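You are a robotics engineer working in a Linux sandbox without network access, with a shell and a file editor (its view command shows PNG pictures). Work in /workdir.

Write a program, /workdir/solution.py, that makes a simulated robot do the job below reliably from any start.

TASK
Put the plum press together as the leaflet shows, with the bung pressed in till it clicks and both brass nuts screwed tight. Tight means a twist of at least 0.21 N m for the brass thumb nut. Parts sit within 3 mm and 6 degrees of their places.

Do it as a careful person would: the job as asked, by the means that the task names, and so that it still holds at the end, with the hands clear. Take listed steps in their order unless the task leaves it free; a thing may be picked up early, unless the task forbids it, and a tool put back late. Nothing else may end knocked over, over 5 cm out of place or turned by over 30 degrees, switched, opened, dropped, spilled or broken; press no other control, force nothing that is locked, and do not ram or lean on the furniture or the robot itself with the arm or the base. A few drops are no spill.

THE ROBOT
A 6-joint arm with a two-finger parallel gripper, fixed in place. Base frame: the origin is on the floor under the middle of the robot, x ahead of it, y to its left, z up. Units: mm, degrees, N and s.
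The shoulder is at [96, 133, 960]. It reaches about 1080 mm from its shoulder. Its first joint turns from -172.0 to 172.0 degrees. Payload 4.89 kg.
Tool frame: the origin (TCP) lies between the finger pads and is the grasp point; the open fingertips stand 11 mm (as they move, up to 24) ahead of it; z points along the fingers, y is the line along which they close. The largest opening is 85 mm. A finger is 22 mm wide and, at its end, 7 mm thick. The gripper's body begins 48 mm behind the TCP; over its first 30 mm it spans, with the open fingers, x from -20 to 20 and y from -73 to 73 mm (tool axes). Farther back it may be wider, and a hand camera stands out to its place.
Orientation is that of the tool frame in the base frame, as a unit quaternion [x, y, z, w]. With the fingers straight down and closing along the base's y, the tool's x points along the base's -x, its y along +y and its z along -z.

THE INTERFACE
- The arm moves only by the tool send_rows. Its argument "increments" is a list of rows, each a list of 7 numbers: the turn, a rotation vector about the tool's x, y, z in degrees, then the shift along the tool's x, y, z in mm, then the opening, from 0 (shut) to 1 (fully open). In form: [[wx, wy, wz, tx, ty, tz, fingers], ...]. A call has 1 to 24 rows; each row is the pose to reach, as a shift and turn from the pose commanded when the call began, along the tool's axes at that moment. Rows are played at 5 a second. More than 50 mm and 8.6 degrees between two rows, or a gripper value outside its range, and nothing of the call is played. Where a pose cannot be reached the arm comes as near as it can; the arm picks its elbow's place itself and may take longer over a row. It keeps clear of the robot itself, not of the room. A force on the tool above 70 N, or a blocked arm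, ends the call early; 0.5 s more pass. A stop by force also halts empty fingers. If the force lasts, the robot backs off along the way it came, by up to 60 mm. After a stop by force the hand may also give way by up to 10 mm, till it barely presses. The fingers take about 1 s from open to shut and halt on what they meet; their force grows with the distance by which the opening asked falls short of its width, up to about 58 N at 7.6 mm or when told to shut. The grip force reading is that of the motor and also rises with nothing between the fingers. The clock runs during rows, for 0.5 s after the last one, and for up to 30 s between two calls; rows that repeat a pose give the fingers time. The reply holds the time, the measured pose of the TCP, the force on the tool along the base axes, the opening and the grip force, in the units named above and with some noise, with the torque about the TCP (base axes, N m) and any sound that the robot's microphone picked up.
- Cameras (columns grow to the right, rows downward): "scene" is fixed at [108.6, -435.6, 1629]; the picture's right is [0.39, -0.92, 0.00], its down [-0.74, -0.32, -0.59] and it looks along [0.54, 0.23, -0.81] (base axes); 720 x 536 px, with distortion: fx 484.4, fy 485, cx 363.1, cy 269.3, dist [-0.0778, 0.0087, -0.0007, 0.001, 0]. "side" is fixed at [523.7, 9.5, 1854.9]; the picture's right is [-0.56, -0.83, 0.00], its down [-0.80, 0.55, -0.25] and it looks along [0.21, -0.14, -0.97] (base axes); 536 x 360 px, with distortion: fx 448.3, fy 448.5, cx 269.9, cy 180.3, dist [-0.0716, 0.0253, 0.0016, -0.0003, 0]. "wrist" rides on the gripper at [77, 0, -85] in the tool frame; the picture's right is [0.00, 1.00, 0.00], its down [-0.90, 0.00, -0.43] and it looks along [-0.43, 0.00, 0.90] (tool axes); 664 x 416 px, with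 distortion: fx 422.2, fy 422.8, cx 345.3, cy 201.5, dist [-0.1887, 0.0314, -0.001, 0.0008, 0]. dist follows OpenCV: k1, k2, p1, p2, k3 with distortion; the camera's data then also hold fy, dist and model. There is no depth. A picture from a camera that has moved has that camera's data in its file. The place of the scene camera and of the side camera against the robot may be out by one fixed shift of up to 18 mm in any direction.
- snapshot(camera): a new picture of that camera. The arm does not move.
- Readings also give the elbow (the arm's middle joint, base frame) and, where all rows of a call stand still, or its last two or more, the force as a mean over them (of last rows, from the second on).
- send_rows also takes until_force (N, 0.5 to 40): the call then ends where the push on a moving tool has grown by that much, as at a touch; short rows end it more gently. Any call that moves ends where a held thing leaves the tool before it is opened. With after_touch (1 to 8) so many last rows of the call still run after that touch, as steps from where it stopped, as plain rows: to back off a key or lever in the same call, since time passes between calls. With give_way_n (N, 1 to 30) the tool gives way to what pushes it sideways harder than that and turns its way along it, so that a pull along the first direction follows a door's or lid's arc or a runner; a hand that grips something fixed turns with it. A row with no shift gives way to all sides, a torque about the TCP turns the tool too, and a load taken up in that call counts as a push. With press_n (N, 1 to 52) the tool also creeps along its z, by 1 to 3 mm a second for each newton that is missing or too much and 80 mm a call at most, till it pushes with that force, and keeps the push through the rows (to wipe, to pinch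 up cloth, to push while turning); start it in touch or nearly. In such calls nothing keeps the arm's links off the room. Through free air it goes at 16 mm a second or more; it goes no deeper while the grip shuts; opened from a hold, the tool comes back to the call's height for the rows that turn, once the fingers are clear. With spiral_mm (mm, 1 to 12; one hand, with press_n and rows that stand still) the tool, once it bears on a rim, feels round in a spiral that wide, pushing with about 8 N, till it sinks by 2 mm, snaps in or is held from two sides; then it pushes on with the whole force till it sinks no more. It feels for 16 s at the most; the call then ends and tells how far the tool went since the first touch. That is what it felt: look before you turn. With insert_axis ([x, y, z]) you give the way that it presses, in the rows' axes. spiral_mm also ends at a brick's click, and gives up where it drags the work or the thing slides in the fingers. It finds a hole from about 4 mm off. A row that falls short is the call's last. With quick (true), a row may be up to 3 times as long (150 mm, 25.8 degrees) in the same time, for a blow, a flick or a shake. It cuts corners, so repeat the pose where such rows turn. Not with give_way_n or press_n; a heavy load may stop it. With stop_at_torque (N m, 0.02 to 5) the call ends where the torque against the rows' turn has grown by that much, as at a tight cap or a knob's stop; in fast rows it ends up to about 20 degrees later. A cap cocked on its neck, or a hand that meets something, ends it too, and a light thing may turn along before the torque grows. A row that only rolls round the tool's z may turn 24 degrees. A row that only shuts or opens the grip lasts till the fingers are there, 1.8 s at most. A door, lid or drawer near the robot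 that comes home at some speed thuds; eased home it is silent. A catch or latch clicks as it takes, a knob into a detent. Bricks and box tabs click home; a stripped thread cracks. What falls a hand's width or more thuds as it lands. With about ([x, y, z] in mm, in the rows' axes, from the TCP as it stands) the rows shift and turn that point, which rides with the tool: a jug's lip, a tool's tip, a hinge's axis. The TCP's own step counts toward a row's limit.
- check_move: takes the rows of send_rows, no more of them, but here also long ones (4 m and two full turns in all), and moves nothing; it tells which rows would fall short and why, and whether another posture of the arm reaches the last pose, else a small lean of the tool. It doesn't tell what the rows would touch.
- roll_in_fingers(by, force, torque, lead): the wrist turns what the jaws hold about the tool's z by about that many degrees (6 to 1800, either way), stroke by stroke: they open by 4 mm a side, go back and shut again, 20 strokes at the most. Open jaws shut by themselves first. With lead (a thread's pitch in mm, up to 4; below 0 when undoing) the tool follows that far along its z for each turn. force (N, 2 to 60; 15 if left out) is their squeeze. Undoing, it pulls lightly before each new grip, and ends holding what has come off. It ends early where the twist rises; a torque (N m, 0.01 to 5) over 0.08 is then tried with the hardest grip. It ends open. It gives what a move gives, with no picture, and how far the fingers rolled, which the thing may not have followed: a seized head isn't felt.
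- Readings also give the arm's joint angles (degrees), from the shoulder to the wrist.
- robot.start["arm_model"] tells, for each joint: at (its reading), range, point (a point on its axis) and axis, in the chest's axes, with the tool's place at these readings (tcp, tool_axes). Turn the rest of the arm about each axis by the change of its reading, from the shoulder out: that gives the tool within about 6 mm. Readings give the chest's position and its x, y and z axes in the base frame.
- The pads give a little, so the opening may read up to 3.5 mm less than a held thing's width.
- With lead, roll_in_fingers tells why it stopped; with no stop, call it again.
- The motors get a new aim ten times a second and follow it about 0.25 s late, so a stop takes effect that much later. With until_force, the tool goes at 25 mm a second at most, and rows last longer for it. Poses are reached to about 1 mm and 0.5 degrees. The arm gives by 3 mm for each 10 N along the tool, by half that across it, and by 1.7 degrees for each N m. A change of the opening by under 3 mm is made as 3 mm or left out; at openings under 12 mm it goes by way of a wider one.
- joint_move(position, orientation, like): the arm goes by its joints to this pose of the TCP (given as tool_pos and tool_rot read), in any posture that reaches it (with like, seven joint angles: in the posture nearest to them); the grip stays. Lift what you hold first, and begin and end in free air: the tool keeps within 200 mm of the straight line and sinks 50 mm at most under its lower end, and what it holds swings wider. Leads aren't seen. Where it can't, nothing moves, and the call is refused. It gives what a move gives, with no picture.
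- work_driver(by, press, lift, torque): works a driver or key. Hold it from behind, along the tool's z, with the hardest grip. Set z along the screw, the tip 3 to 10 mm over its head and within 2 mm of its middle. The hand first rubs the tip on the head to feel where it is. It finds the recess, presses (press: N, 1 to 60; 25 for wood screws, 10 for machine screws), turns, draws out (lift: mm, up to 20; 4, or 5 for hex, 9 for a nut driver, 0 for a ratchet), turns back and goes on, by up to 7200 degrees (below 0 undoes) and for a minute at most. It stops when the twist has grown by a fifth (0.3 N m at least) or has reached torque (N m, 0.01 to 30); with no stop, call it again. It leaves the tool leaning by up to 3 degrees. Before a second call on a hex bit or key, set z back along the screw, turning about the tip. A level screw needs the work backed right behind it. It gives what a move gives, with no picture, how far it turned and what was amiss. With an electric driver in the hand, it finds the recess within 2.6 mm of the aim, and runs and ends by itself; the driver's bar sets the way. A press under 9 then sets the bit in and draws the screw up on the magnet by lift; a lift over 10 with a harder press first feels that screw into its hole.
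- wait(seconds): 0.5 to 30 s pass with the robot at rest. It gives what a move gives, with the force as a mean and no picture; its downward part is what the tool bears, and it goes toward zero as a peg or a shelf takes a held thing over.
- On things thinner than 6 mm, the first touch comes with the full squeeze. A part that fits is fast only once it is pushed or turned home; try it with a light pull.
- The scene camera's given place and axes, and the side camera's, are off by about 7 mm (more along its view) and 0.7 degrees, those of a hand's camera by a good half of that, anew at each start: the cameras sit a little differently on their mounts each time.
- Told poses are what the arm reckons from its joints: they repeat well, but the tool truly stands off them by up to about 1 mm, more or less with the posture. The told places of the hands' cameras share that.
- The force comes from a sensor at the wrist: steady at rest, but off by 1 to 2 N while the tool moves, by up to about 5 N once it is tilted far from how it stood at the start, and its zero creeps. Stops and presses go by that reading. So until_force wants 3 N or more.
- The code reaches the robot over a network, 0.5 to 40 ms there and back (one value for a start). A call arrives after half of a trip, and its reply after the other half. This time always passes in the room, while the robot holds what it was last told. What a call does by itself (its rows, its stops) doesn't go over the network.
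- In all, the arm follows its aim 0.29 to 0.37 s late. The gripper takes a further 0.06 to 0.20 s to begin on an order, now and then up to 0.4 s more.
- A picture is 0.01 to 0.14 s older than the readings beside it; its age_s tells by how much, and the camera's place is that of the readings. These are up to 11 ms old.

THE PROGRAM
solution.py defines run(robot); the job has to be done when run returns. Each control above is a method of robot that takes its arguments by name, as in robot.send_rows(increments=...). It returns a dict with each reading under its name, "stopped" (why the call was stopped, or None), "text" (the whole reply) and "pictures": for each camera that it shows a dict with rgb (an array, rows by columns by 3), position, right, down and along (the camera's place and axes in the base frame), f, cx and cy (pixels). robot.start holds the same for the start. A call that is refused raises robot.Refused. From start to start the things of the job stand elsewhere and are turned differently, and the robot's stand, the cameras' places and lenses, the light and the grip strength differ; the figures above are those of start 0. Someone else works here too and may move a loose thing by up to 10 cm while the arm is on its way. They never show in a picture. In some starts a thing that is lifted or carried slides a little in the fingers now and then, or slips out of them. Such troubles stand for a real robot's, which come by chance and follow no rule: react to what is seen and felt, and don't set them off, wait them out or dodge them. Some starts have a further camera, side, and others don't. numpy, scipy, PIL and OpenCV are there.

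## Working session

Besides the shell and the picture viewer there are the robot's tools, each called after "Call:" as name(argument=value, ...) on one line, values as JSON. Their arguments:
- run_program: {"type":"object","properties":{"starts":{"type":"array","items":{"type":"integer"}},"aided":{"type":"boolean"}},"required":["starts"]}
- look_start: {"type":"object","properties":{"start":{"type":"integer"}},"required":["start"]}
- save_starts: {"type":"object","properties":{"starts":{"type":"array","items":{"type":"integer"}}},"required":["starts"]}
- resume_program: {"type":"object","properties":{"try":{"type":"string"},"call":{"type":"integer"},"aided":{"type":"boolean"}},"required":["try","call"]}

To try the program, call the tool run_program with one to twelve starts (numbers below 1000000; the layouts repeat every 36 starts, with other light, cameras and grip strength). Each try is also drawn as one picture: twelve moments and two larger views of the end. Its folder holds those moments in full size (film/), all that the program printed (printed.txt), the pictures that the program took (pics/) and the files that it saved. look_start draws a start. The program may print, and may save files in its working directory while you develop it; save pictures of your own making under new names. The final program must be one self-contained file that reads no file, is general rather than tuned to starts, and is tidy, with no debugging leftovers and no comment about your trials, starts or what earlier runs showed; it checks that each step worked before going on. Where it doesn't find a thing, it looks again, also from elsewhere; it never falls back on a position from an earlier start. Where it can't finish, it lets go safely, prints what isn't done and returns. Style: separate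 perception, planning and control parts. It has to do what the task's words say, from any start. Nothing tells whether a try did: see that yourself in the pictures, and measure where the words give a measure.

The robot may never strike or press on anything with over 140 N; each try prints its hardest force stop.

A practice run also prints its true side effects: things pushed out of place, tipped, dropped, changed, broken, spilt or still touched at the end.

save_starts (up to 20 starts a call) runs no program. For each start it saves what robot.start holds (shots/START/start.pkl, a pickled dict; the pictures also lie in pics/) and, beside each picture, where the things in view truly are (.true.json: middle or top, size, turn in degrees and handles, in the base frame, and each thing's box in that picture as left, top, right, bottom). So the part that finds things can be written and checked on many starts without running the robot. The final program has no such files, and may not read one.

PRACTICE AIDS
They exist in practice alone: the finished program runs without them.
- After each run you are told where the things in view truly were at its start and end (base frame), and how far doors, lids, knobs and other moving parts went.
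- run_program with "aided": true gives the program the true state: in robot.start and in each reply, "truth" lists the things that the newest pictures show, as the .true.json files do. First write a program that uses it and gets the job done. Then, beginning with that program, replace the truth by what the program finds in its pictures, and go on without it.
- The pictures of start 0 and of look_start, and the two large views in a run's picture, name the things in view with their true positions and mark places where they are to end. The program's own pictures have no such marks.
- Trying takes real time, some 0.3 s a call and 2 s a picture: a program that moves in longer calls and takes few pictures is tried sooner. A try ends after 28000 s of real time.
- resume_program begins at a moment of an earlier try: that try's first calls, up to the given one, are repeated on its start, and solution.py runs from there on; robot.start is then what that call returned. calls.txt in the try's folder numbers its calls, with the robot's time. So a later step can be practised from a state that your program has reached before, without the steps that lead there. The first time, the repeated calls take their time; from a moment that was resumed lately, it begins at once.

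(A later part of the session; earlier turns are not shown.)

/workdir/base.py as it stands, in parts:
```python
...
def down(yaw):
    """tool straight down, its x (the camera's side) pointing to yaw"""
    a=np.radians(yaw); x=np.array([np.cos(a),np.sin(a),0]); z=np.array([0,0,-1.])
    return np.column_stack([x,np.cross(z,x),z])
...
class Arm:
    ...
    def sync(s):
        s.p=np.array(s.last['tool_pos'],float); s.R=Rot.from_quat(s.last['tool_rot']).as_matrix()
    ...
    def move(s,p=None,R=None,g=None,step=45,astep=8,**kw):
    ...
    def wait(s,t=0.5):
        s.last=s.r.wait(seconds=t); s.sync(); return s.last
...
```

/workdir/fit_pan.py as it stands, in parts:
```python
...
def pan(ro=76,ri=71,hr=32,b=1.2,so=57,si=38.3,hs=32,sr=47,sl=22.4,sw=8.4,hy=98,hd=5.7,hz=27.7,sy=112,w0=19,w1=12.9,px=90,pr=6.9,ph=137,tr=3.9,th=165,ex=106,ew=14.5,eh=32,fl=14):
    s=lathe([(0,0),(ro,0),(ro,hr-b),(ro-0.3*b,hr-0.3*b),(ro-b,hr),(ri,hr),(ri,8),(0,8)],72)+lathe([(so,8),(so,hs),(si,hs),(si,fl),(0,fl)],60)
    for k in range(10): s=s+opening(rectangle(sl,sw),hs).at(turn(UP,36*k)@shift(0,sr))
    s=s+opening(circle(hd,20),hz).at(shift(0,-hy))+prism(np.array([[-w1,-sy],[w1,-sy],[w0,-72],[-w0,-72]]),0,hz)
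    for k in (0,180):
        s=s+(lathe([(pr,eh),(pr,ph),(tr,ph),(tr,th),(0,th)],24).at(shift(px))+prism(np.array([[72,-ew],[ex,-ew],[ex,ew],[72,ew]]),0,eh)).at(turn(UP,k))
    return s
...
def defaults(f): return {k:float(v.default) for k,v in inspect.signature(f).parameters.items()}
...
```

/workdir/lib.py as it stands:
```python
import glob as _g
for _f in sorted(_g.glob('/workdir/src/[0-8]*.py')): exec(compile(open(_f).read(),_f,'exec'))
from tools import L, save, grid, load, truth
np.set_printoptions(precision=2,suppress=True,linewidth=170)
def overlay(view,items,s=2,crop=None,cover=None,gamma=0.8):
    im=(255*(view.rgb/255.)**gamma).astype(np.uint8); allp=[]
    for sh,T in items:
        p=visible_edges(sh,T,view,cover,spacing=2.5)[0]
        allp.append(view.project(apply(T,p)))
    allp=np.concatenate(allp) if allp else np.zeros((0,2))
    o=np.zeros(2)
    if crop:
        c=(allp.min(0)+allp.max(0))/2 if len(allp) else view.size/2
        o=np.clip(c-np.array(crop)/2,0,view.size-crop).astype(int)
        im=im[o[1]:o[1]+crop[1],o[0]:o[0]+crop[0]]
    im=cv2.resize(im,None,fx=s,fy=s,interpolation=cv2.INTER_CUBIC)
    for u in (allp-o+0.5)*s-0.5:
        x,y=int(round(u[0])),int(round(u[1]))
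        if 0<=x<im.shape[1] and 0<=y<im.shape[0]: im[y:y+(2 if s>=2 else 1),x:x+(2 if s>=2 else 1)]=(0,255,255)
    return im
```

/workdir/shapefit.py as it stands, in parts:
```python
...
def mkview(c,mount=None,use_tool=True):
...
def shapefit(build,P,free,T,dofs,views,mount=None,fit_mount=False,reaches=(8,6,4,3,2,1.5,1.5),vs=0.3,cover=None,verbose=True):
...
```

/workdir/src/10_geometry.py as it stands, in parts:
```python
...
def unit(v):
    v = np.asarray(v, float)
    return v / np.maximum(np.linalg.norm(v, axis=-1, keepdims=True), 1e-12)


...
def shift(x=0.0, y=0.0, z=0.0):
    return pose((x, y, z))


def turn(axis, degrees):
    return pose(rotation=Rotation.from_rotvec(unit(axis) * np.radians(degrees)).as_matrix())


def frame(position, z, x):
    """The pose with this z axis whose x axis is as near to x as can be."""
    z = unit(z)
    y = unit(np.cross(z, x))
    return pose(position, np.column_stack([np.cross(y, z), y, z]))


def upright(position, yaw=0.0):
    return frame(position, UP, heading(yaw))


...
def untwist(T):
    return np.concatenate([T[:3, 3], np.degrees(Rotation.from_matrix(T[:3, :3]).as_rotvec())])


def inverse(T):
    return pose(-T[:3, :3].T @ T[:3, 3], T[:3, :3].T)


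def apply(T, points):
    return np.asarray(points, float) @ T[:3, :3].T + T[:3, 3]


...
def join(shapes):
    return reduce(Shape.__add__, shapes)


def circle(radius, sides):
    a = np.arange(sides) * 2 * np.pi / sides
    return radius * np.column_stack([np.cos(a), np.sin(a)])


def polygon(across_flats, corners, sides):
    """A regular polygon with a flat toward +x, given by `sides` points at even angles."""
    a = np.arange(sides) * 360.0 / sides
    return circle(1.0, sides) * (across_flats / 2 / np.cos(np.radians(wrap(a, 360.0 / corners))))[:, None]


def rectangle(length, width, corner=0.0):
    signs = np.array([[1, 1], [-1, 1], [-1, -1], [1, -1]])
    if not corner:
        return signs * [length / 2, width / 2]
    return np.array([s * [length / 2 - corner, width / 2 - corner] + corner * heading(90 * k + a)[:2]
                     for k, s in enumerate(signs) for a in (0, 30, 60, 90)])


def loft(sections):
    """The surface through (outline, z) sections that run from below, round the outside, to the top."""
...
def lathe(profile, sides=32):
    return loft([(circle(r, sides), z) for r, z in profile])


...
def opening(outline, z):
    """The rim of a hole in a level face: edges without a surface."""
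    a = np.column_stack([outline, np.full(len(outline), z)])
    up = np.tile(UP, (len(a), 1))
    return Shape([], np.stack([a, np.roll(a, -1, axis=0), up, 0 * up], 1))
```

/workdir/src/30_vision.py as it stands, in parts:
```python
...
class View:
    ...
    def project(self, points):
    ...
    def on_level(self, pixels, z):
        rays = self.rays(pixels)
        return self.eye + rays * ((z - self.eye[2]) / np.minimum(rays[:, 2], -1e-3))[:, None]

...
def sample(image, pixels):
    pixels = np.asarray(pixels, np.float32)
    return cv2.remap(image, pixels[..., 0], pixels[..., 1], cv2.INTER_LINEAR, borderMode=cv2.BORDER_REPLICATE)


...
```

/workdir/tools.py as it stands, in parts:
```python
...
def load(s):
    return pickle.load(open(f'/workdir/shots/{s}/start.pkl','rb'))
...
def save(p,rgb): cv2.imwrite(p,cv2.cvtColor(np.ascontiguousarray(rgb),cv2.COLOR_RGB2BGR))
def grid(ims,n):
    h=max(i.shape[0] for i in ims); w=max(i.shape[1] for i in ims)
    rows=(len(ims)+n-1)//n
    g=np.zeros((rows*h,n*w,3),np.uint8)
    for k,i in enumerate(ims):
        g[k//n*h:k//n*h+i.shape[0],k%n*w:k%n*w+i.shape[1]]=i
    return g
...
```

View /workdir/tmp/a.png

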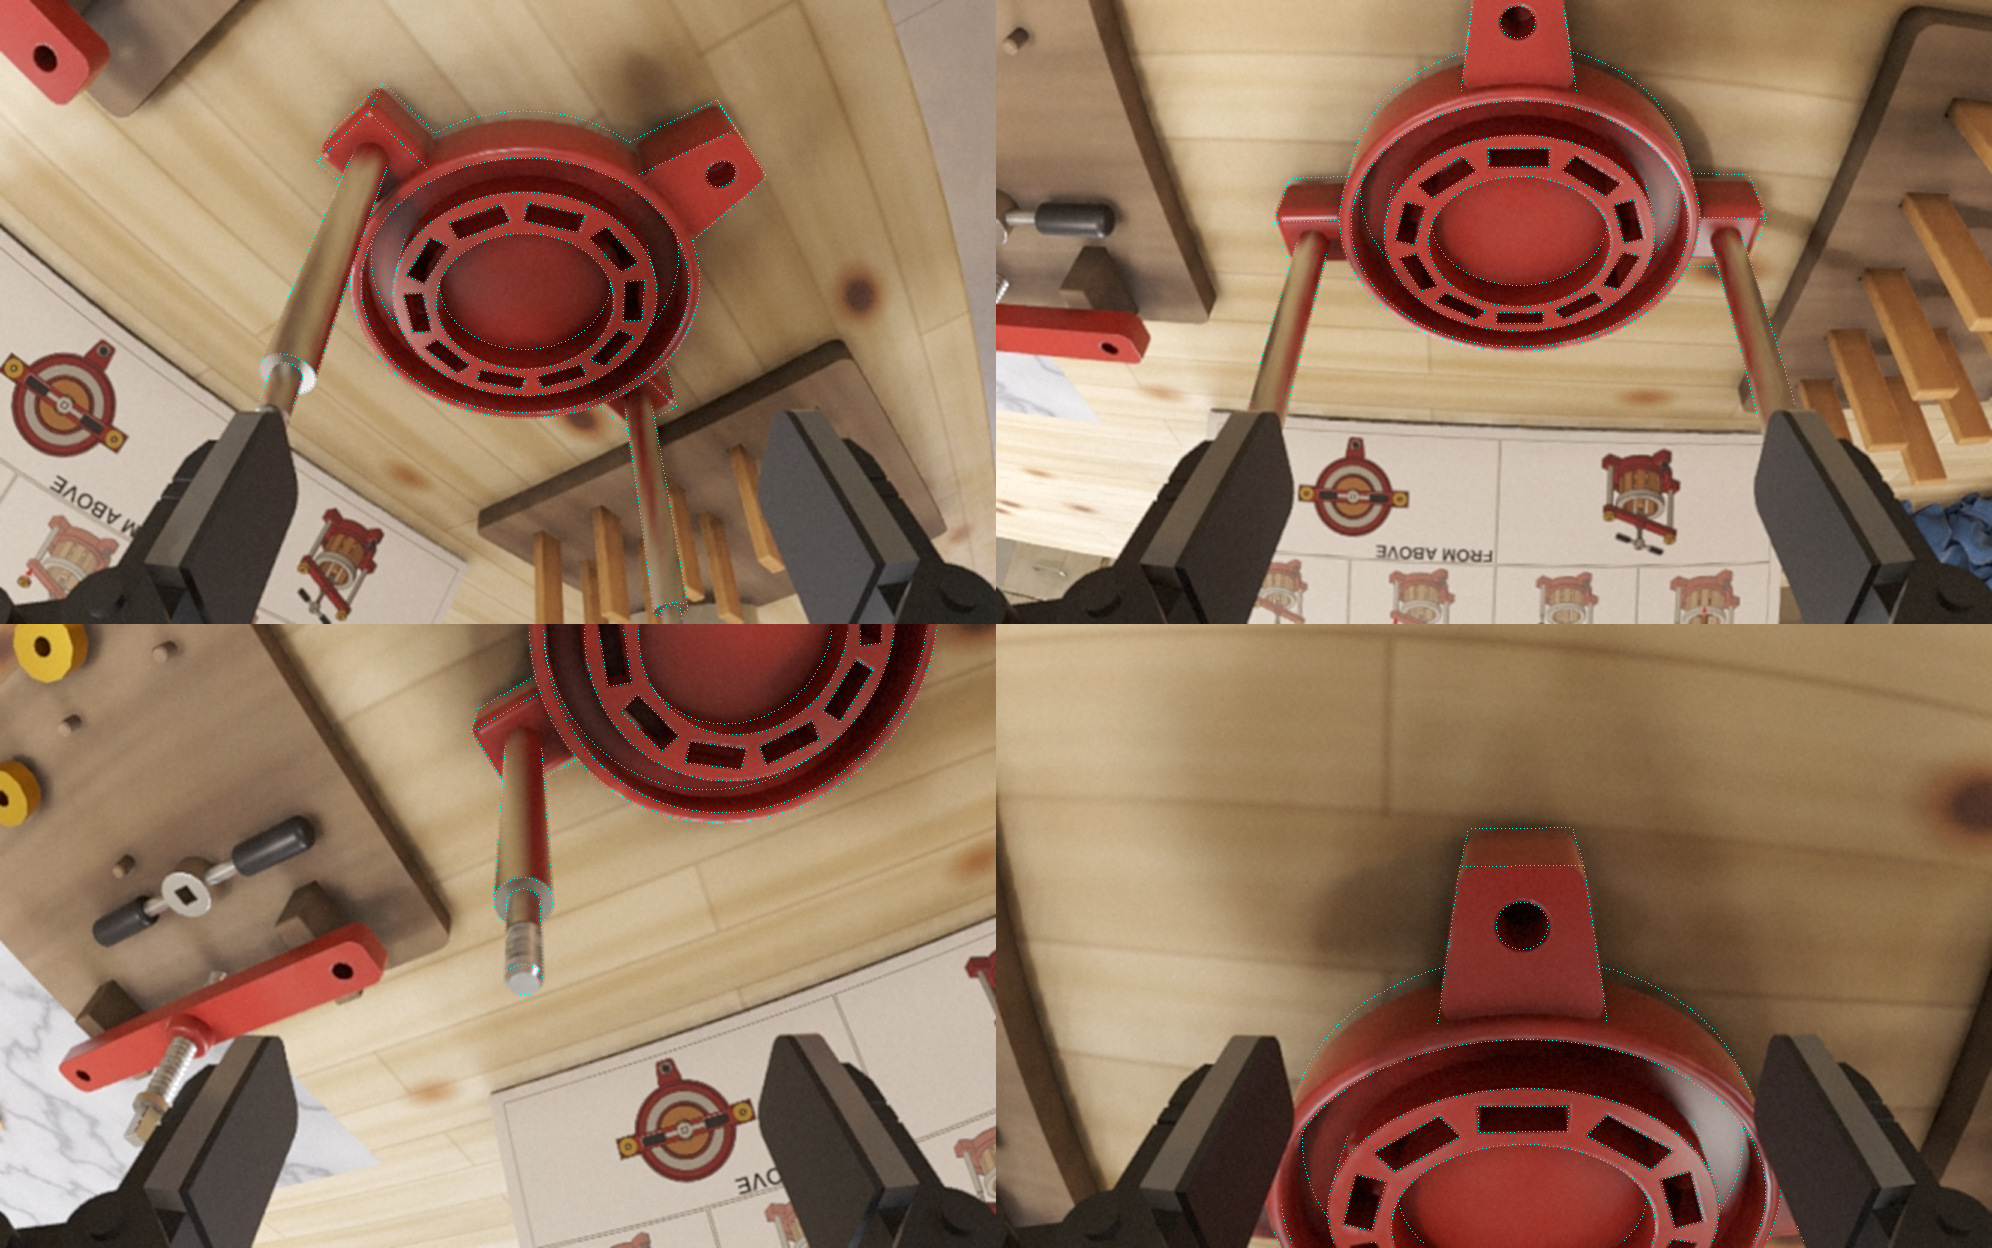

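```bash
cd /workdir; cat > fit_parts.py <<'EOF'
from shapefit import *
from fit_pan import defaults
import pickle,sys
m=pickle.load(open('tmp/pan.pkl','rb'))[2]
def V(names,run=6): return [mkview(L(run,k),m) for k in names.split()]
def hoop(ro=59.5,ri=43,h=17,t=3,rs=54): return lathe([(rs,0),(ro,0),(ro,h),(ri,h),(ri,h-t),(rs,h-t),(rs,0)],72)
def piston(r=37,h=12,b=1.5,rs=10,H=82,rf=15,hf=18,bt=2): return lathe([(0,0),(r-b,0),(r,b),(r,h-b),(r-b,h),(rf,h),(rs,hf),(rs,H-bt),(rs-bt,H),(0,H)],48)
def yoke(l=210,w=24,z0=32,z1=46,c=5,hx=90,hr=4.4,br=11,bz=54,sr=6,cz0=86,cz1=90,cr=9,sq=8,H=104):
    s=box(l,w,z0,z1,c)+rod(br,z1,bz)+rod(sr,0,z0)+rod(sr,bz,cz0).at(shift())+rod(cr,cz0,cz1)+box(sq,sq,cz1,H)
    for k in(-1,1): s=s+opening(circle(hr,20),z1).at(shift(k*hx))
    return s
def handle(R=12,h=16,sq=8.4,r=4,x0=28,x1=68,g=7.5,b=2):
    s=loft([(polygon(sq,4,32),-h/2),(circle(R,32),-h/2),(circle(R,32),h/2),(polygon(sq,4,32),h/2),(polygon(sq,4,32),-h/2)])
    for k in(90,-90): s=s+lathe([(r,R-1),(r,x0),(g-b,x0),(g,x0+b),(g,x1-b),(g-b,x1),(0,x1)],24).at(turn(EY,k))
    return s
def nut(af=28,h=16,hr=4.2): return loft([(circle(hr,24),-h/2),(polygon(af,12,24),-h/2),(polygon(af,12,24),h/2),(circle(hr,24),h/2),(circle(hr,24),-h/2)])
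def bung(r0=3.5,z0=-10,r1=5.5,z1=-6,rf=9.5,zf=3,rh=8,zh=21,b=1.5): return lathe([(0,z0),(r0,z0),(r1,z1),(r1,0),(rf,0),(rf,zf),(rh,zf),(rh,zh-b),(rh-b,zh),(0,zh)],32)
def stave(w=22,t=8,H=85,b=0.8): return loft([(rectangle(0,0,1e-9),0),(rectangle(w,t,b),0),(rectangle(w,t,b),H-b),(rectangle(w-2*b,t-2*b,0.01),H),(rectangle(0,0,1e-9),H)])
ims=[]
def do(build,T,dofs,names,fixed=(),crop=(220,180),s=2.2,cover=None,first=(14,10,8,6,4)):
    vs=V(names); P=defaults(build); print(build.__name__)
    P,T,_,_=shapefit(build,P,[],T,dofs,vs,m,reaches=first,vs=0.1,cover=cover)
    P,T,_,_=shapefit(build,P,[k for k in P if k not in fixed],T,dofs,vs,m,reaches=(8,6,4,3,2,2),vs=0.15,cover=cover)
    for v in vs[:4]: ims.append(overlay(v,[(build(**P),T)],s,crop,cover))
    return P,T
if __name__=='__main__':
    n=rot=None
    T=frame([1055,18,763],unit([np.sin(np.radians(14)),0.0,np.cos(np.radians(14))]),EX)@shift(0,0,-8.5)
    do(hoop,T,range(5),'hoop0 hoop1 hoop2 hoop3 stave0',crop=(352,288),s=1.375,first=(20,14,10,8,6,4))
    do(piston,upright([922,134,756]),[0,1],'piston0 piston1 piston2',crop=(352,288),s=1.375); ims.append(ims[-1])
    do(nut,upright([457,-279,764],130),[0,1,2,5],'nut0 nut1 nut2',crop=(147,120),s=3.3); ims.append(ims[-1])
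    v=V('bung2')[0]; a,b=v.on_level([[322,202],[390,219]],749)
    do(bung,frame(a+unit(b-a)*0,b-a,UP),range(5),'bung0 bung1 bung2 bung3',crop=(147,120),s=3.3)
    save('tmp/a.png',grid(ims,4)); ims.clear()
    do(yoke,upright([544,-431,760],-135),[0,1,5],'yoke1 yoke4 yoke3 yoke2 yoke0',crop=(480,330),s=1.375)
    do(handle,upright([528,-375,764],44),[0,1,2,5],'handle0 handle1 handle2',crop=(400,200),s=1.65)
    save('tmp/b.png',grid(ims,3))
    ims.clear()
    board=box(400,400,0,756).at(shift(850,0,0))
    do(stave,upright([812,33,744],-130),[0,1,3,4,5],'stave1 stave2 stave3 stave0',cover=board)
EOF
time python3 fit_parts.py
```

```text
hoop
{}
T [1053.63   17.7   754.11] yaw -0.01 tilt 14.42 inl 0.473 rms 0.443 offs rms [0.05 0.04 0.06]
{'ro': 58.96, 'ri': 43.25, 'h': 17.02, 't': 2.99, 'rs': 56.35}
T [1052.88   17.66  754.56] yaw -0.01 tilt 14.41 inl 0.57 rms 0.187 offs rms [0.05 0.02 0.03]
piston
{}
T [921.86 133.61 756.  ] yaw 0.0 tilt 0.0 inl 0.266 rms 0.715 offs rms [0.02 0.02 0.03]
{'r': 37.25, 'h': 14.14, 'b': 1.81, 'rs': 10.96, 'H': 82.07, 'rf': 16.11, 'hf': 24.05, 'bt': 1.59}
T [921.95 133.45 756.  ] yaw 0.0 tilt 0.0 inl 0.542 rms 0.245 offs rms [0.03 0.01 0.02]
nut
{}
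T [ 456.63 -278.68  764.2 ] yaw 118.93 tilt 0.0 inl 0.456 rms 0.566 offs rms [0.04 0.01 0.02]
{'af': 28.0, 'h': 11.39, 'hr': 4.13}
T [ 456.62 -278.7   766.55] yaw 115.03 tilt 0.0 inl 0.663 rms 0.274 offs rms [0.05 0.01 0.02]
bung
{}
T [ 328.1  -400.99  748.98] yaw -62.28 tilt 95.82 inl 0.376 rms 0.591 offs rms [0.06 0.04 0.01]
{'r0': 3.86, 'z0': -9.97, 'r1': 5.43, 'z1': -5.96, 'rf': 9.31, 'zf': 3.17, 'rh': 7.89, 'zh': 19.74, 'b': 1.28}
T [ 328.21 -401.08  749.19] yaw -62.29 tilt 94.5 inl 0.597 rms 0.254 offs rms [0.07 0.1  0.03]
yoke
{}
T [ 543.18 -429.46  760.  ] yaw -135.01 tilt 0.0 inl 0.154 rms 0.81 offs rms [0.06 0.06 0.03]
{'l': 209.65, 'w': 23.54, 'z0': 26.27, 'z1': 39.5, 'c': 5.98, 'hx': 90.07, 'hr': 4.37, 'br': 11.38, 'bz': 49.01, 'sr': 5.67, 'cz0': 83.94, 'cz1': 87.85, 'cr': 7.93, 'sq': 7.27, 'H': 103.51}
T [ 544.41 -431.49  760.  ] yaw -134.94 tilt 0.0 inl 0.593 rms 0.274 offs rms [0.1  0.05 0.03]
handle
{}
T [ 528.22 -375.79  763.78] yaw 44.06 tilt 0.0 inl 0.419 rms 0.522 offs rms [0.06 0.03 0.04]
{'R': 11.89, 'h': 15.18, 'sq': 8.62, 'r': 3.84, 'x0': 30.18, 'x1': 67.2, 'g': 7.58, 'b': 1.84}
T [ 528.06 -375.61  764.17] yaw 44.09 tilt 0.0 inl 0.526 rms 0.285 offs rms [0.07 0.02 0.03]
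stave
{}
T [811.39  32.6  744.  ] yaw -130.34 tilt 0.16 inl 0.659 rms 0.369 offs rms [0.01 0.02 0.  ]
{'w': 22.11, 't': 8.21, 'H': 85.56, 'b': 1.49}
T [811.48  32.59 744.  ] yaw -130.18 tilt 0.1 inl 0.673 rms 0.224 offs rms [0.02 0.03 0.01]
real	0m3.881s
user	0m5.876s
sys	0m0.134s
```

View /workdir/tmp/a.png

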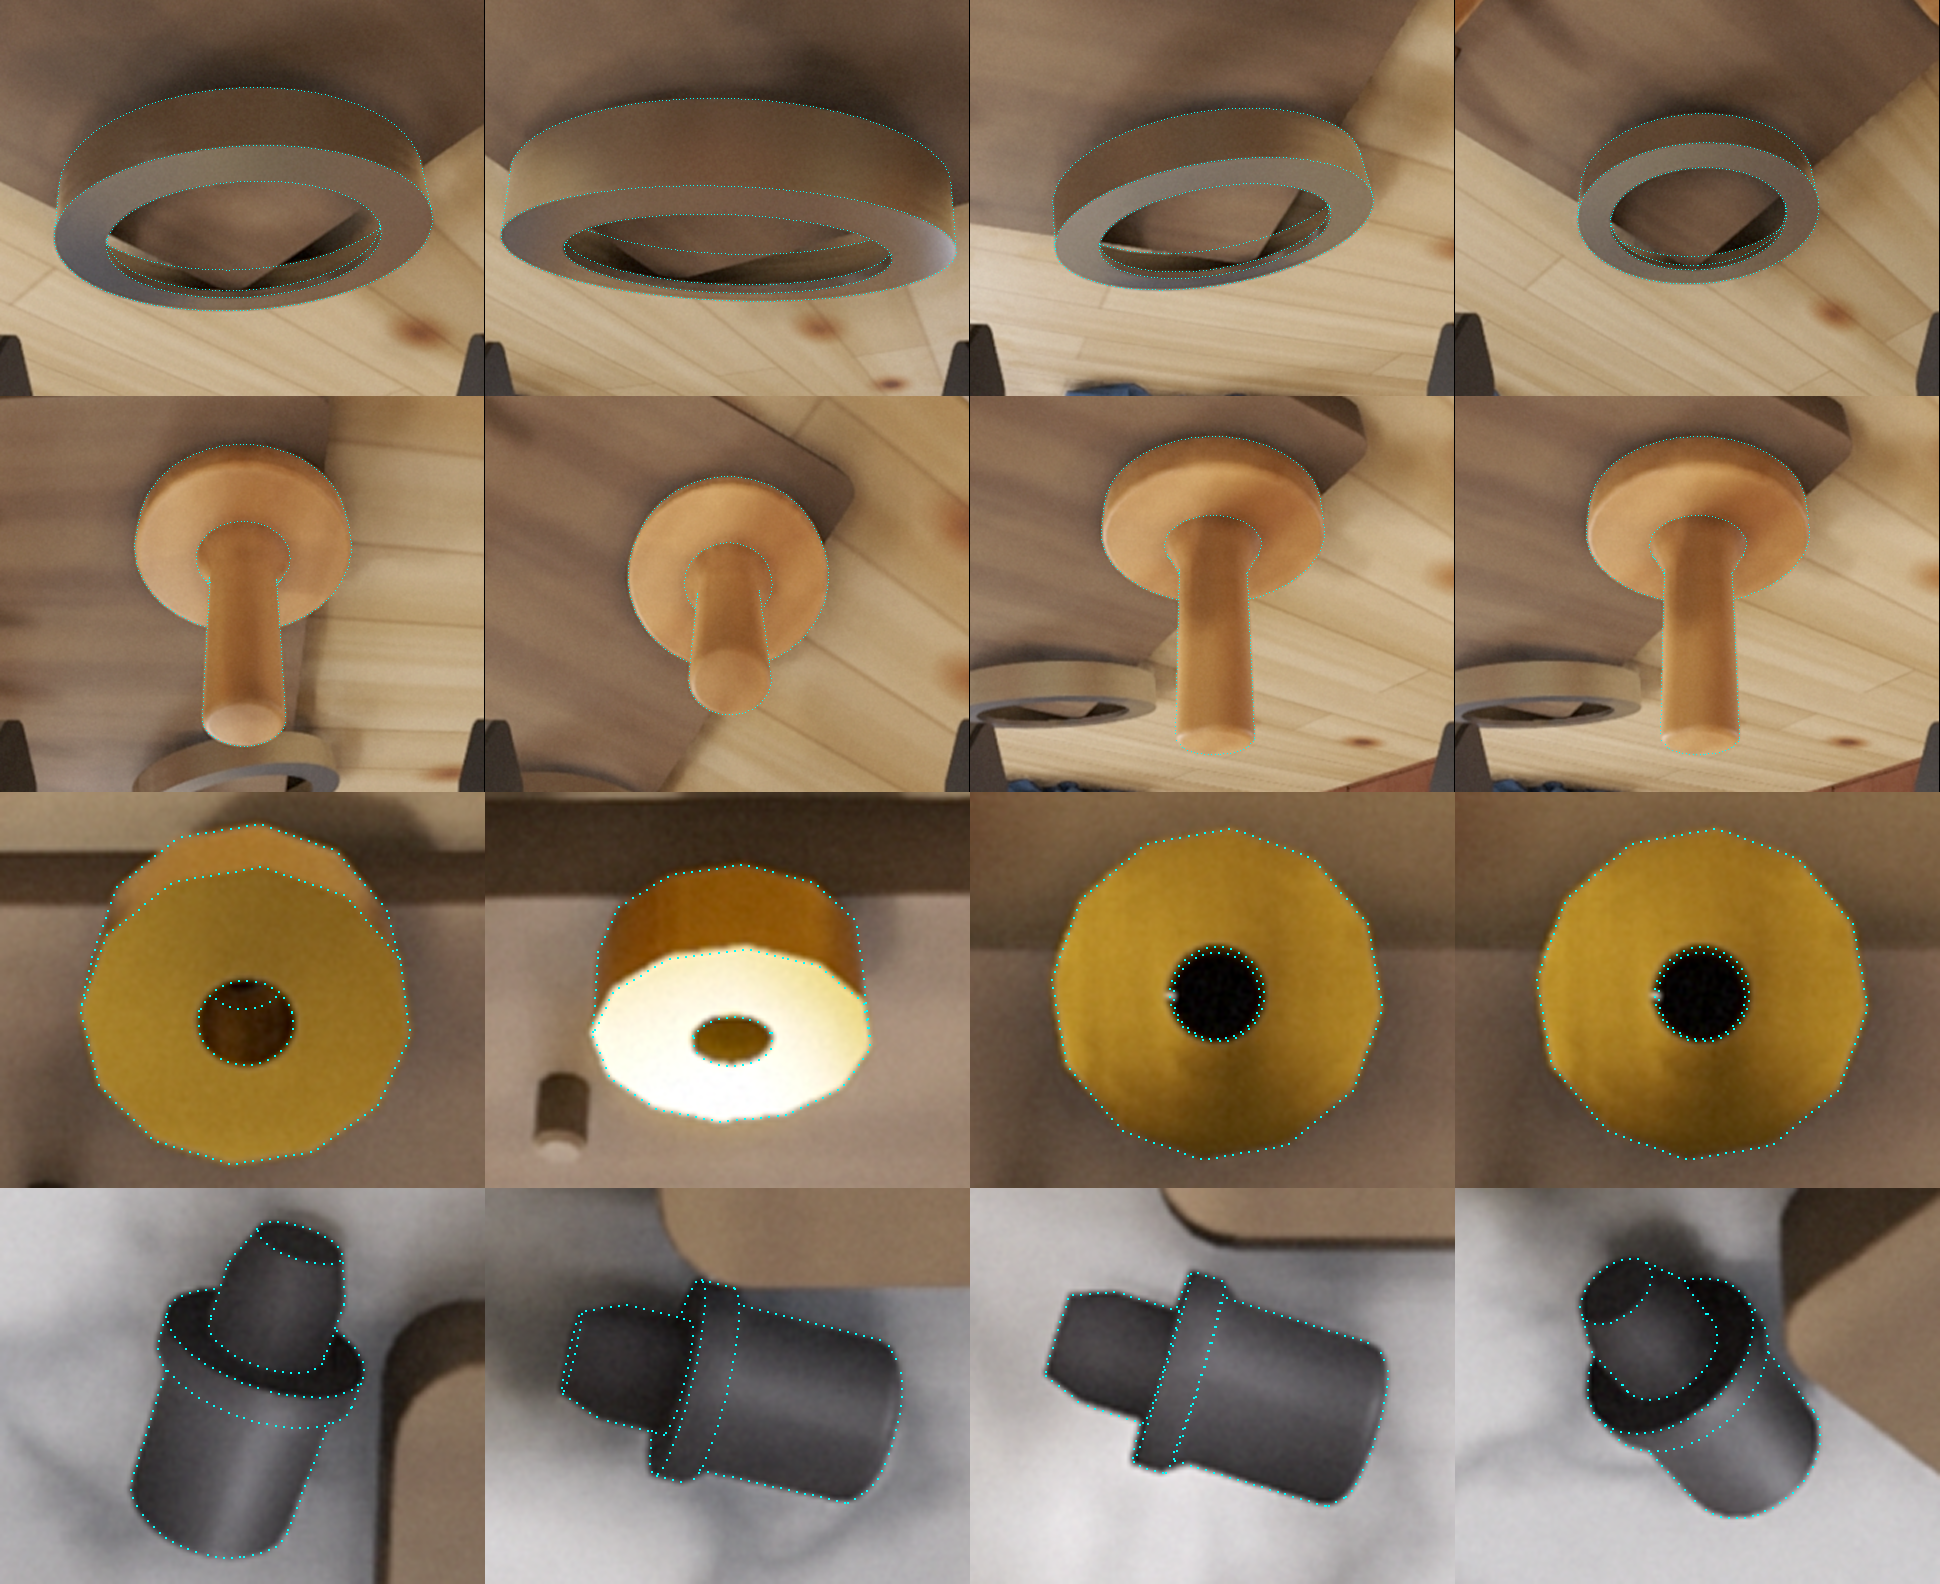

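View /workdir/tmp/b.png

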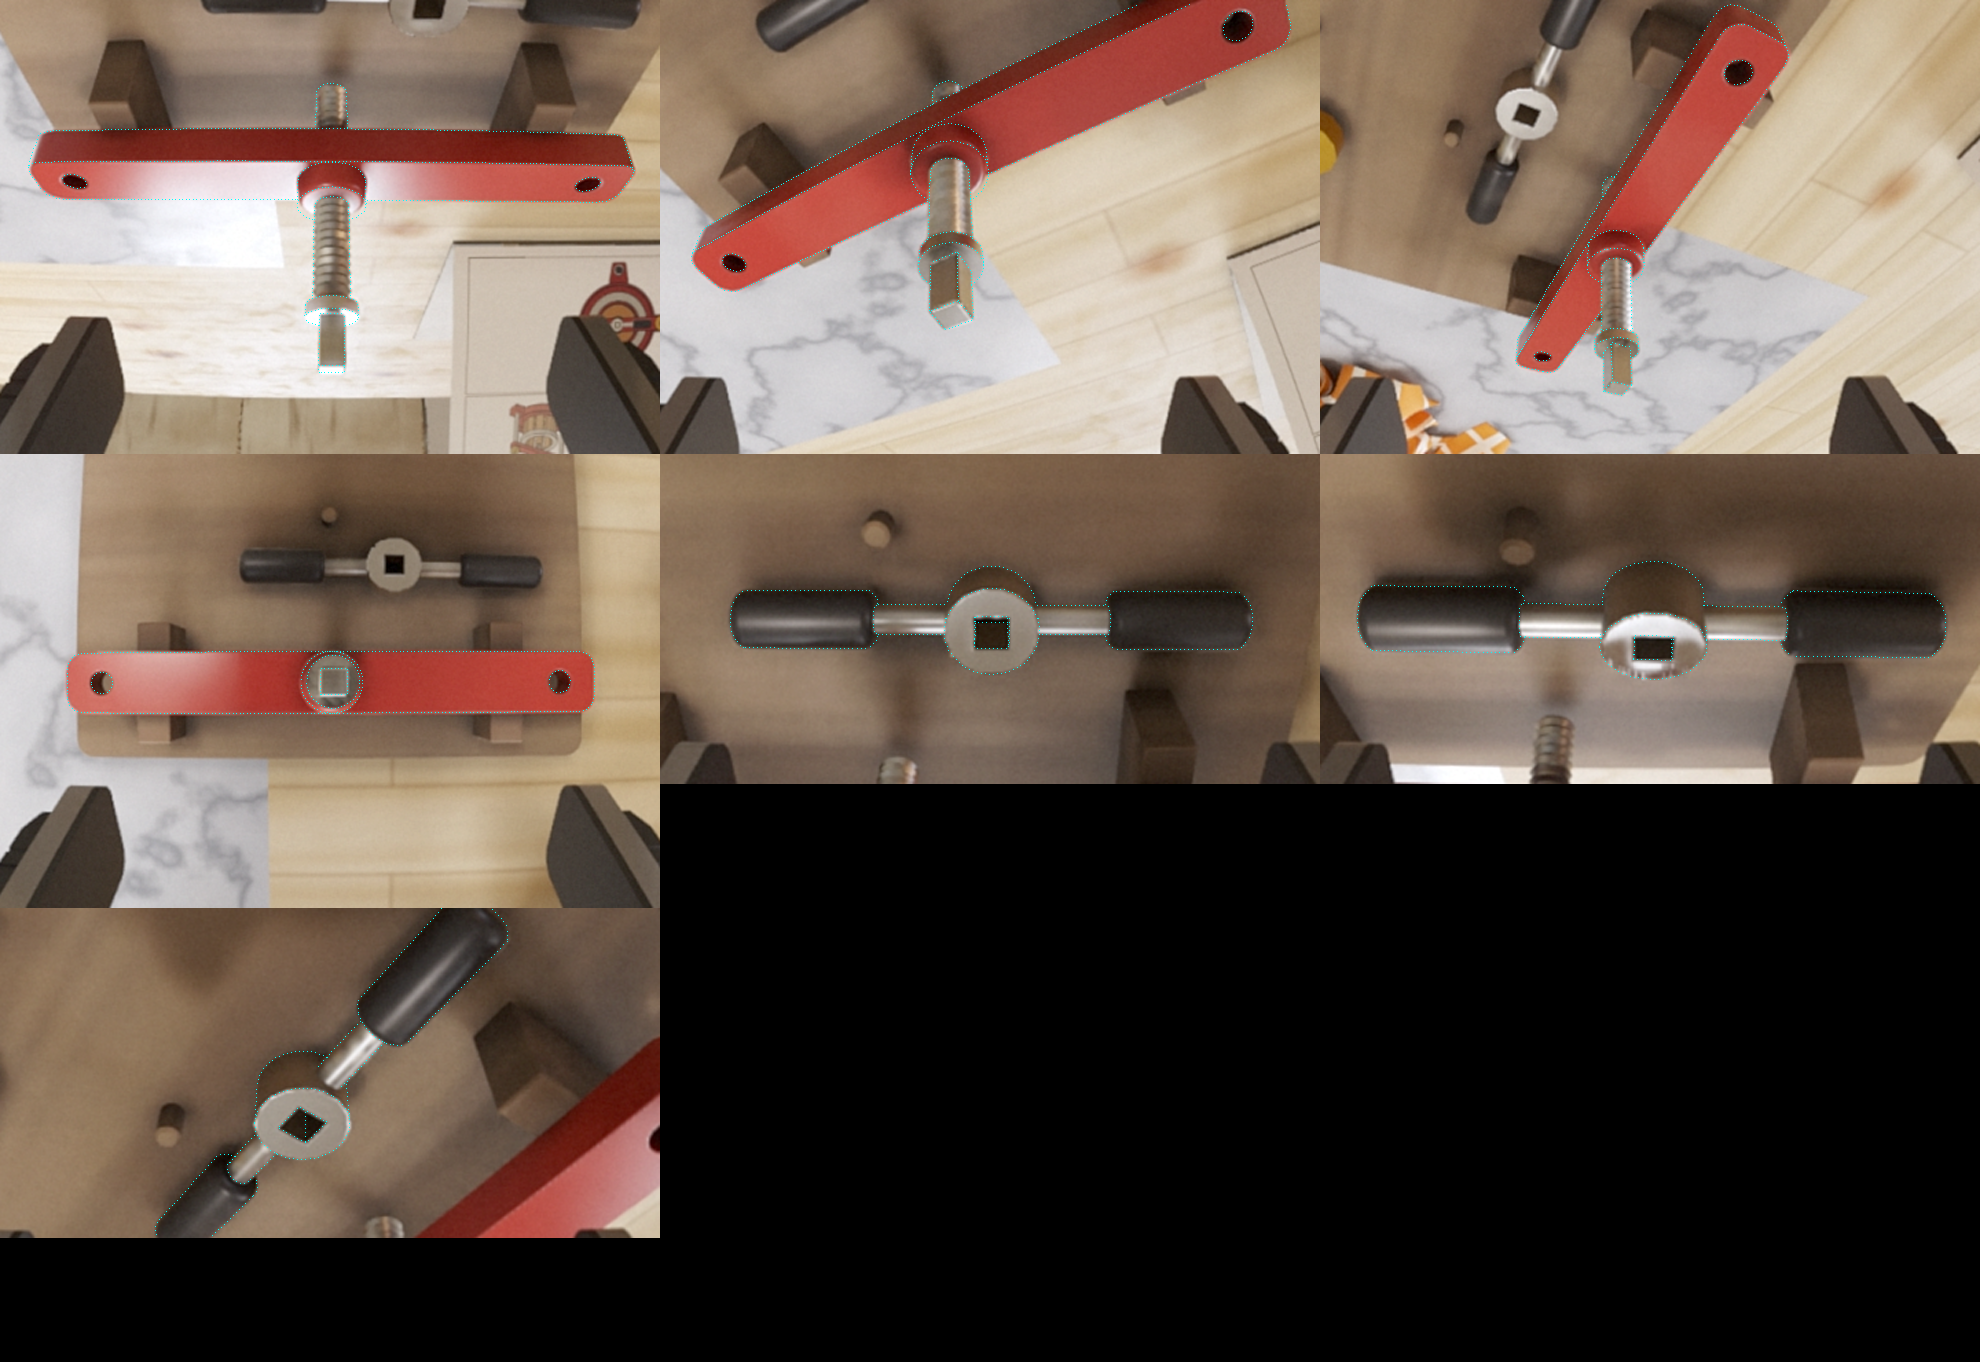

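```bash
cd /workdir; cat > exp4.py <<'EOF'
def run(robot):
    a=Arm(robot)
    a.move([700,-190,1000],down(180)); a.wait()
    cum=np.zeros(3); p0=a.p.copy(); R0=a.R.copy()
    def step(d,n=1,tag='',**kw):
        nonlocal cum
        d=np.array(d,float)
        r=robot.send_rows(increments=[[0,0,0]+list(d*(k+1)/n)+[1.0] for k in range(n)],**kw); a.last=r; a.sync()
        cum=cum+d
        print(tag,d,'err',R0.T@(a.p-p0)-cum,np.degrees(Rot.from_matrix(R0.T@a.R).as_rotvec()),r['t'])
    for k in range(3): step([10,0,0]); step([-10,0,0])
    for k in range(3): step([2,0,0]); step([-2,0,0])
    for k in range(8): step([0.5,0,0])
    for k in range(8): step([0,0.3,0])
    for k in range(8): step([0,0,1])
    for k in range(4): step([0,0,5],5,'multi')
    for k in range(4): step([0,0,-5],5,'until',until_force=5)
    for k in range(6): step([0.3,0,0],1,'until',until_force=5)
    for k in range(3): step([0,0,0],2,'still')
EOF
cat base.py exp4.py > solution.py
```

```text
(no output)
```

Call:
run_program(starts=[0], aided=true)

```text
start 0: the program ran to its end; ended at 57 s after 55 calls; force stops 0; side effects: none; picture: runs/007_start0/film.png
truly, at the start (base frame, mm): plum press pan middle [694.0, -183.0, 823.0], turned -130.0 degrees; press stave middle [812.0, 33.0, 786.0], turned -130.0 degrees; press stave middle [776.0, -9.0, 786.0], turned -130.0 degrees; press stave middle [850.0, 1.0, 786.0], turned -130.0 degrees; press stave middle [814.0, -42.0, 786.0], turned -130.0 degrees; press stave middle [888.0, -32.0, 786.0], turned -130.0 degrees; press stave middle [853.0, -74.0, 786.0], turned -130.0 degrees; press stave middle [926.0, -64.0, 786.0], turned -130.0 degrees; press stave middle [891.0, -106.0, 786.0], turned -130.0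 degrees; press stave middle [965.0, -96.0, 786.0], turned -130.0 degrees; press stave middle [929.0, -138.0, 786.0], turned -130.0 degrees; press hoop middle [1055.0, 18.0, 763.0], turned -148.0 degrees; press piston middle [922.0, 134.0, 797.0], turned -47.0 degrees; press yoke middle [544.0, -431.0, 812.0], turned -135.0 degrees; press handle middle [528.0, -375.0, 764.0], turned 44.0 degrees; brass thumb nut middle [457.0, -279.0, 764.0], turned 130.0 degrees
truly, at the end (base frame, mm): plum press pan middle [694.0, -183.0, 823.0], turned -130.0 degrees; press stave middle [812.0, 33.0, 786.0], turned -130.0 degrees; press stave middle [776.0, -9.0, 786.0], turned -130.0 degrees; press stave middle [850.0, 1.0, 786.0], turned -130.0 degrees; press stave middle [814.0, -42.0, 786.0], turned -130.0 degrees; press stave middle [888.0, -32.0, 786.0], turned -130.0 degrees; press stave middle [853.0, -74.0, 786.0], turned -130.0 degrees; press stave middle [926.0, -64.0, 786.0], turned -130.0 degrees; press stave middle [891.0, -106.0, 786.0], turned -130.0 degrees; press stave middle [965.0, -96.0, 786.0], turned -130.0 degrees; press stave middle [929.0, -138.0, 786.0], turned -130.0 degrees; press hoop middle [1055.0, 18.0, 763.0], turned -148.0 degrees; press piston middle [922.0, 134.0, 797.0], turned -47.0 degrees; press yoke middle [544.0, -431.0, 812.0], turned -135.0 degrees; press handle middle [528.0, -375.0, 764.0], turned 44.0 degrees; brass thumb nut middle [457.0, -279.0, 764.0], turned 130.0 degrees
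0.2] [0. 0. 0.] 7.4
 [-10.   0.   0.] err [0.  0.5 0. ] [0. 0. 0.] 8.2
 [2. 0. 0.] err [ 0.1  0.5 -0.1] [0. 0. 0.] 9.1
 [-2.  0.  0.] err [0.1 0.3 0.3] [0. 0. 0.] 10.0
 [2. 0. 0.] err [0.1 0.5 0. ] [0. 0. 0.] 10.9
 [-2.  0.  0.] err [-0.2  0.4 -0.2] [0. 0. 0.] 11.8
 [2. 0. 0.] err [ 0.   0.2 -0.1] [0. 0. 0.] 12.7
 [-2.  0.  0.] err [0.  0.5 0. ] [0. 0. 0.] 13.6
 [0.5 0.  0. ] err [ 0.2  0.  -0.1] [0. 0. 0.] 14.4
 [0.5 0.  0. ] err [-0.5  0.2  0. ] [0. 0. 0.] 15.3
 [0.5 0.  0. ] err [-0.1 -0.4  0. ] [0. 0. 0.] 16.2
 [0.5 0.  0. ] err [-0.2  0.8  0. ] [0. 0. 0.] 17.1
 [0.5 0.  0. ] err [0.2 0.4 0. ] [0. 0. 0.] 18.0
 [0.5 0.  0. ] err [-0.3  0.4  0. ] [0. 0. 0.] 18.9
 [0.5 0.  0. ] err [ 0.1 -0.1 -0.1] [0. 0. 0.] 19.8
 [0.5 0.  0. ] err [-0.4 -0.1 -0.2] [0. 0. 0.] 20.6
 [0.  0.3 0. ] err [0.1 0.5 0. ] [0. 0. 0.] 21.5
 [0.  0.3 0. ] err [0.1 0.  0.1] [0. 0. 0.] 22.4
 [0.  0.3 0. ] err [ 0.1 -0.3  0.1] [0. 0. 0.] 23.3
 [0.  0.3 0. ] err [0.6 0.1 0. ] [0. 0. 0.] 24.2
 [0.  0.3 0. ] err [ 0.6 -0.2  0. ] [0. 0. 0.] 25.1
 [0.  0.3 0. ] err [ 0.6 -0.5  0. ] [0. 0. 0.] 25.9
 [0.  0.3 0. ] err [-0.2  0.5  0. ] [0. 0. 0.] 26.8
 [0.  0.3 0. ] err [-0.1  0.   0. ] [0. 0. 0.] 27.7
 [0. 0. 1.] err [ 0.   0.2 -0.1] [0. 0. 0.] 28.6
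 [0. 0. 1.] err [0.1 0.1 0. ] [0. 0. 0.] 29.5
 [0. 0. 1.] err [0.3 0.3 0. ] [0. 0. 0.] 30.4
 [0. 0. 1.] err [ 0.1  0.3 -0.1] [0. 0. 0.] 31.3
 [0. 0. 1.] err [0.2 0.1 0.1] [0. 0. 0.] 32.2
 [0. 0. 1.] err [0. 0. 0.] [0. 0. 0.] 33.0
 [0. 0. 1.] err [0.1 0.2 0.1] [0. 0. 0.] 33.9
 [0. 0. 1.] err [ 0.  -0.1  0. ] [0. 0. 0.] 34.8
multi [0. 0. 5.] err [-0.2  0.  -0.2] [0. 0. 0.] 36.5
multi [0. 0. 5.] err [-0.2  0.1  0.2] [0. 0. 0.] 38.2
multi [0. 0. 5.] err [-0.1  0.2 -0.4] [0. 0. 0.] 39.9
multi [0. 0. 5.] err [0.  0.2 0.3] [0. 0. 0.] 41.6
until [ 0.  0. -5.] err [ 0.   0.2 -0.1] [0. 0. 0.] 43.2
until [ 0.  0. -5.] err [0.1 0.2 0. ] [0. 0. 0.] 44.9
until [ 0.  0. -5.] err [ 0.   0.3 -0.2] [0. 0. 0.] 46.6
until [ 0.  0. -5.] err [-0.1  0.3  0.2] [0. 0. 0.] 48.3
until [0.3 0.  0. ] err [-0.4  0.3  0.2] [0. 0. 0.] 49.2
until [0.3 0.  0. ] err [-0.7  0.3  0.1] [0. 0. 0.] 50.1
until [0.3 0.  0. ] err [-0.  -0.1 -0.2] [0. 0. 0.] 51.0
until [0.3 0.  0. ] err [-0.3 -0.1 -0.2] [0. 0. 0.] 51.8
until [0.3 0.  0. ] err [-0.2  0.8 -0.2] [0. 0. 0.] 52.7
until [0.3 0.  0. ] err [ 0.5  0.2 -0.1] [0. 0. 0.] 53.6
still [0. 0. 0.] err [ 0.5  0.2 -0.1] [0. 0. 0.] 54.7
still [0. 0. 0.] err [ 0.5  0.2 -0.1] [0. 0. 0.] 55.8
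still [0. 0. 0.] err [ 0.5  0.2 -0.1] [0. 0. 0.] 56.9
```

```bash
cd /workdir; cat > fit_fing.py <<'EOF'
from fit_parts import *
import shapefit as SF
ims=[]
for name in 'pan0 f60 f40 f20 f8 f0'.split():
    c=L(6,name); v=mkview(c,m); v.hidden[:]=0; w=c['width']
    def fing(tip=11+np.sqrt(57.5**2-(w/2-5.7)**2)-44,half=w/2,t=7,wx=22,ln=37.5):
        return join(box(wx,t,tip-ln,tip).at(shift(0,k*(half+t/2))) for k in(-1,1))
    P=defaults(fing); print(name,w,P['tip'])
    P,T,_,_=shapefit(fing,P,['tip','half','t','ln'],v.tool,[1],[v],m,reaches=(8,6,4,3,2,2),vs=0.001)
    print('   off',untwist(inverse(v.tool)@T)[:3])
    ims.append(overlay(v,[(fing(**P),T)],1.5,gamma=0.5)[330:])
save('tmp/a.png',grid(ims,2))
def ortho(v,T,w,h,s):
    X,Y=np.meshgrid(np.arange(-w/2,w/2,1/s),-np.arange(-h/2,h/2,1/s))
    im=sample(v.rgb,v.project(apply(T,np.stack([X,Y,0*X],-1))))
    im=(255*(im/255.)**0.7).astype(np.uint8)
    for x in range(-int(w/2)//20*20,int(w/2),20):
        for y in range(-int(h/2)//20*20,int(h/2),20): cv2.circle(im,(int((x+w/2)*s),int((h/2-y)*s)),1,(0,255,255) if x%100 or y%100 else (255,0,255),-1)
    return im
EOF
python3 fit_fing.py
```

```text
pan0 85.2 11.098072520236073
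{'tip': 11.39, 'half': 42.77, 't': 6.59, 'ln': 37.35}
T [ 732.89 -216.03  935.8 ] yaw 140.33 tilt 154.39 inl 0.492 rms 0.236 offs rms [0. 0. 0.]
   off [ 0.   -0.17  0.  ]
f60 60.5 18.995648856418747
{'tip': 19.33, 'half': 30.24, 't': 6.61, 'ln': 37.3}
T [ 735.6  -216.51  936.7 ] yaw 139.82 tilt 154.4 inl 0.511 rms 0.217 offs rms [0. 0. 0.]
   off [ 0.   -0.15 -0.  ]
f40 40.3 22.65471678123967
{'tip': 23.23, 'half': 20.23, 't': 6.61, 'ln': 37.63}
T [ 735.61 -216.5   936.7 ] yaw 139.82 tilt 154.4 inl 0.486 rms 0.213 offs rms [0. 0. 0.]
   off [-0.   -0.14  0.  ]
f20 20.4 24.323642591866047
{'tip': 25.76, 'half': 10.22, 't': 6.63, 'ln': 38.51}
T [ 735.62 -216.5   936.7 ] yaw 139.82 tilt 154.4 inl 0.51 rms 0.207 offs rms [0. 0. 0.]
   off [ 0.   -0.13  0.  ]
f8 8.9 24.48641143783459
{'tip': 21.54, 'half': 4.37, 't': 6.65, 'ln': 34.17}
T [ 735.62 -216.49  936.7 ] yaw 139.82 tilt 154.4 inl 0.477 rms 0.265 offs rms [0. 0. 0.]
   off [ 0.   -0.12 -0.  ]
f0 0.0 24.216780755299396
{'tip': 21.19, 'half': 0.73, 't': 4.99, 'ln': 34.2}
T [ 735.7 -216.4  936.7] yaw 139.82 tilt 154.4 inl 0.463 rms 0.337 offs rms [0. 0. 0.]
   off [-0.  0.  0.]
```

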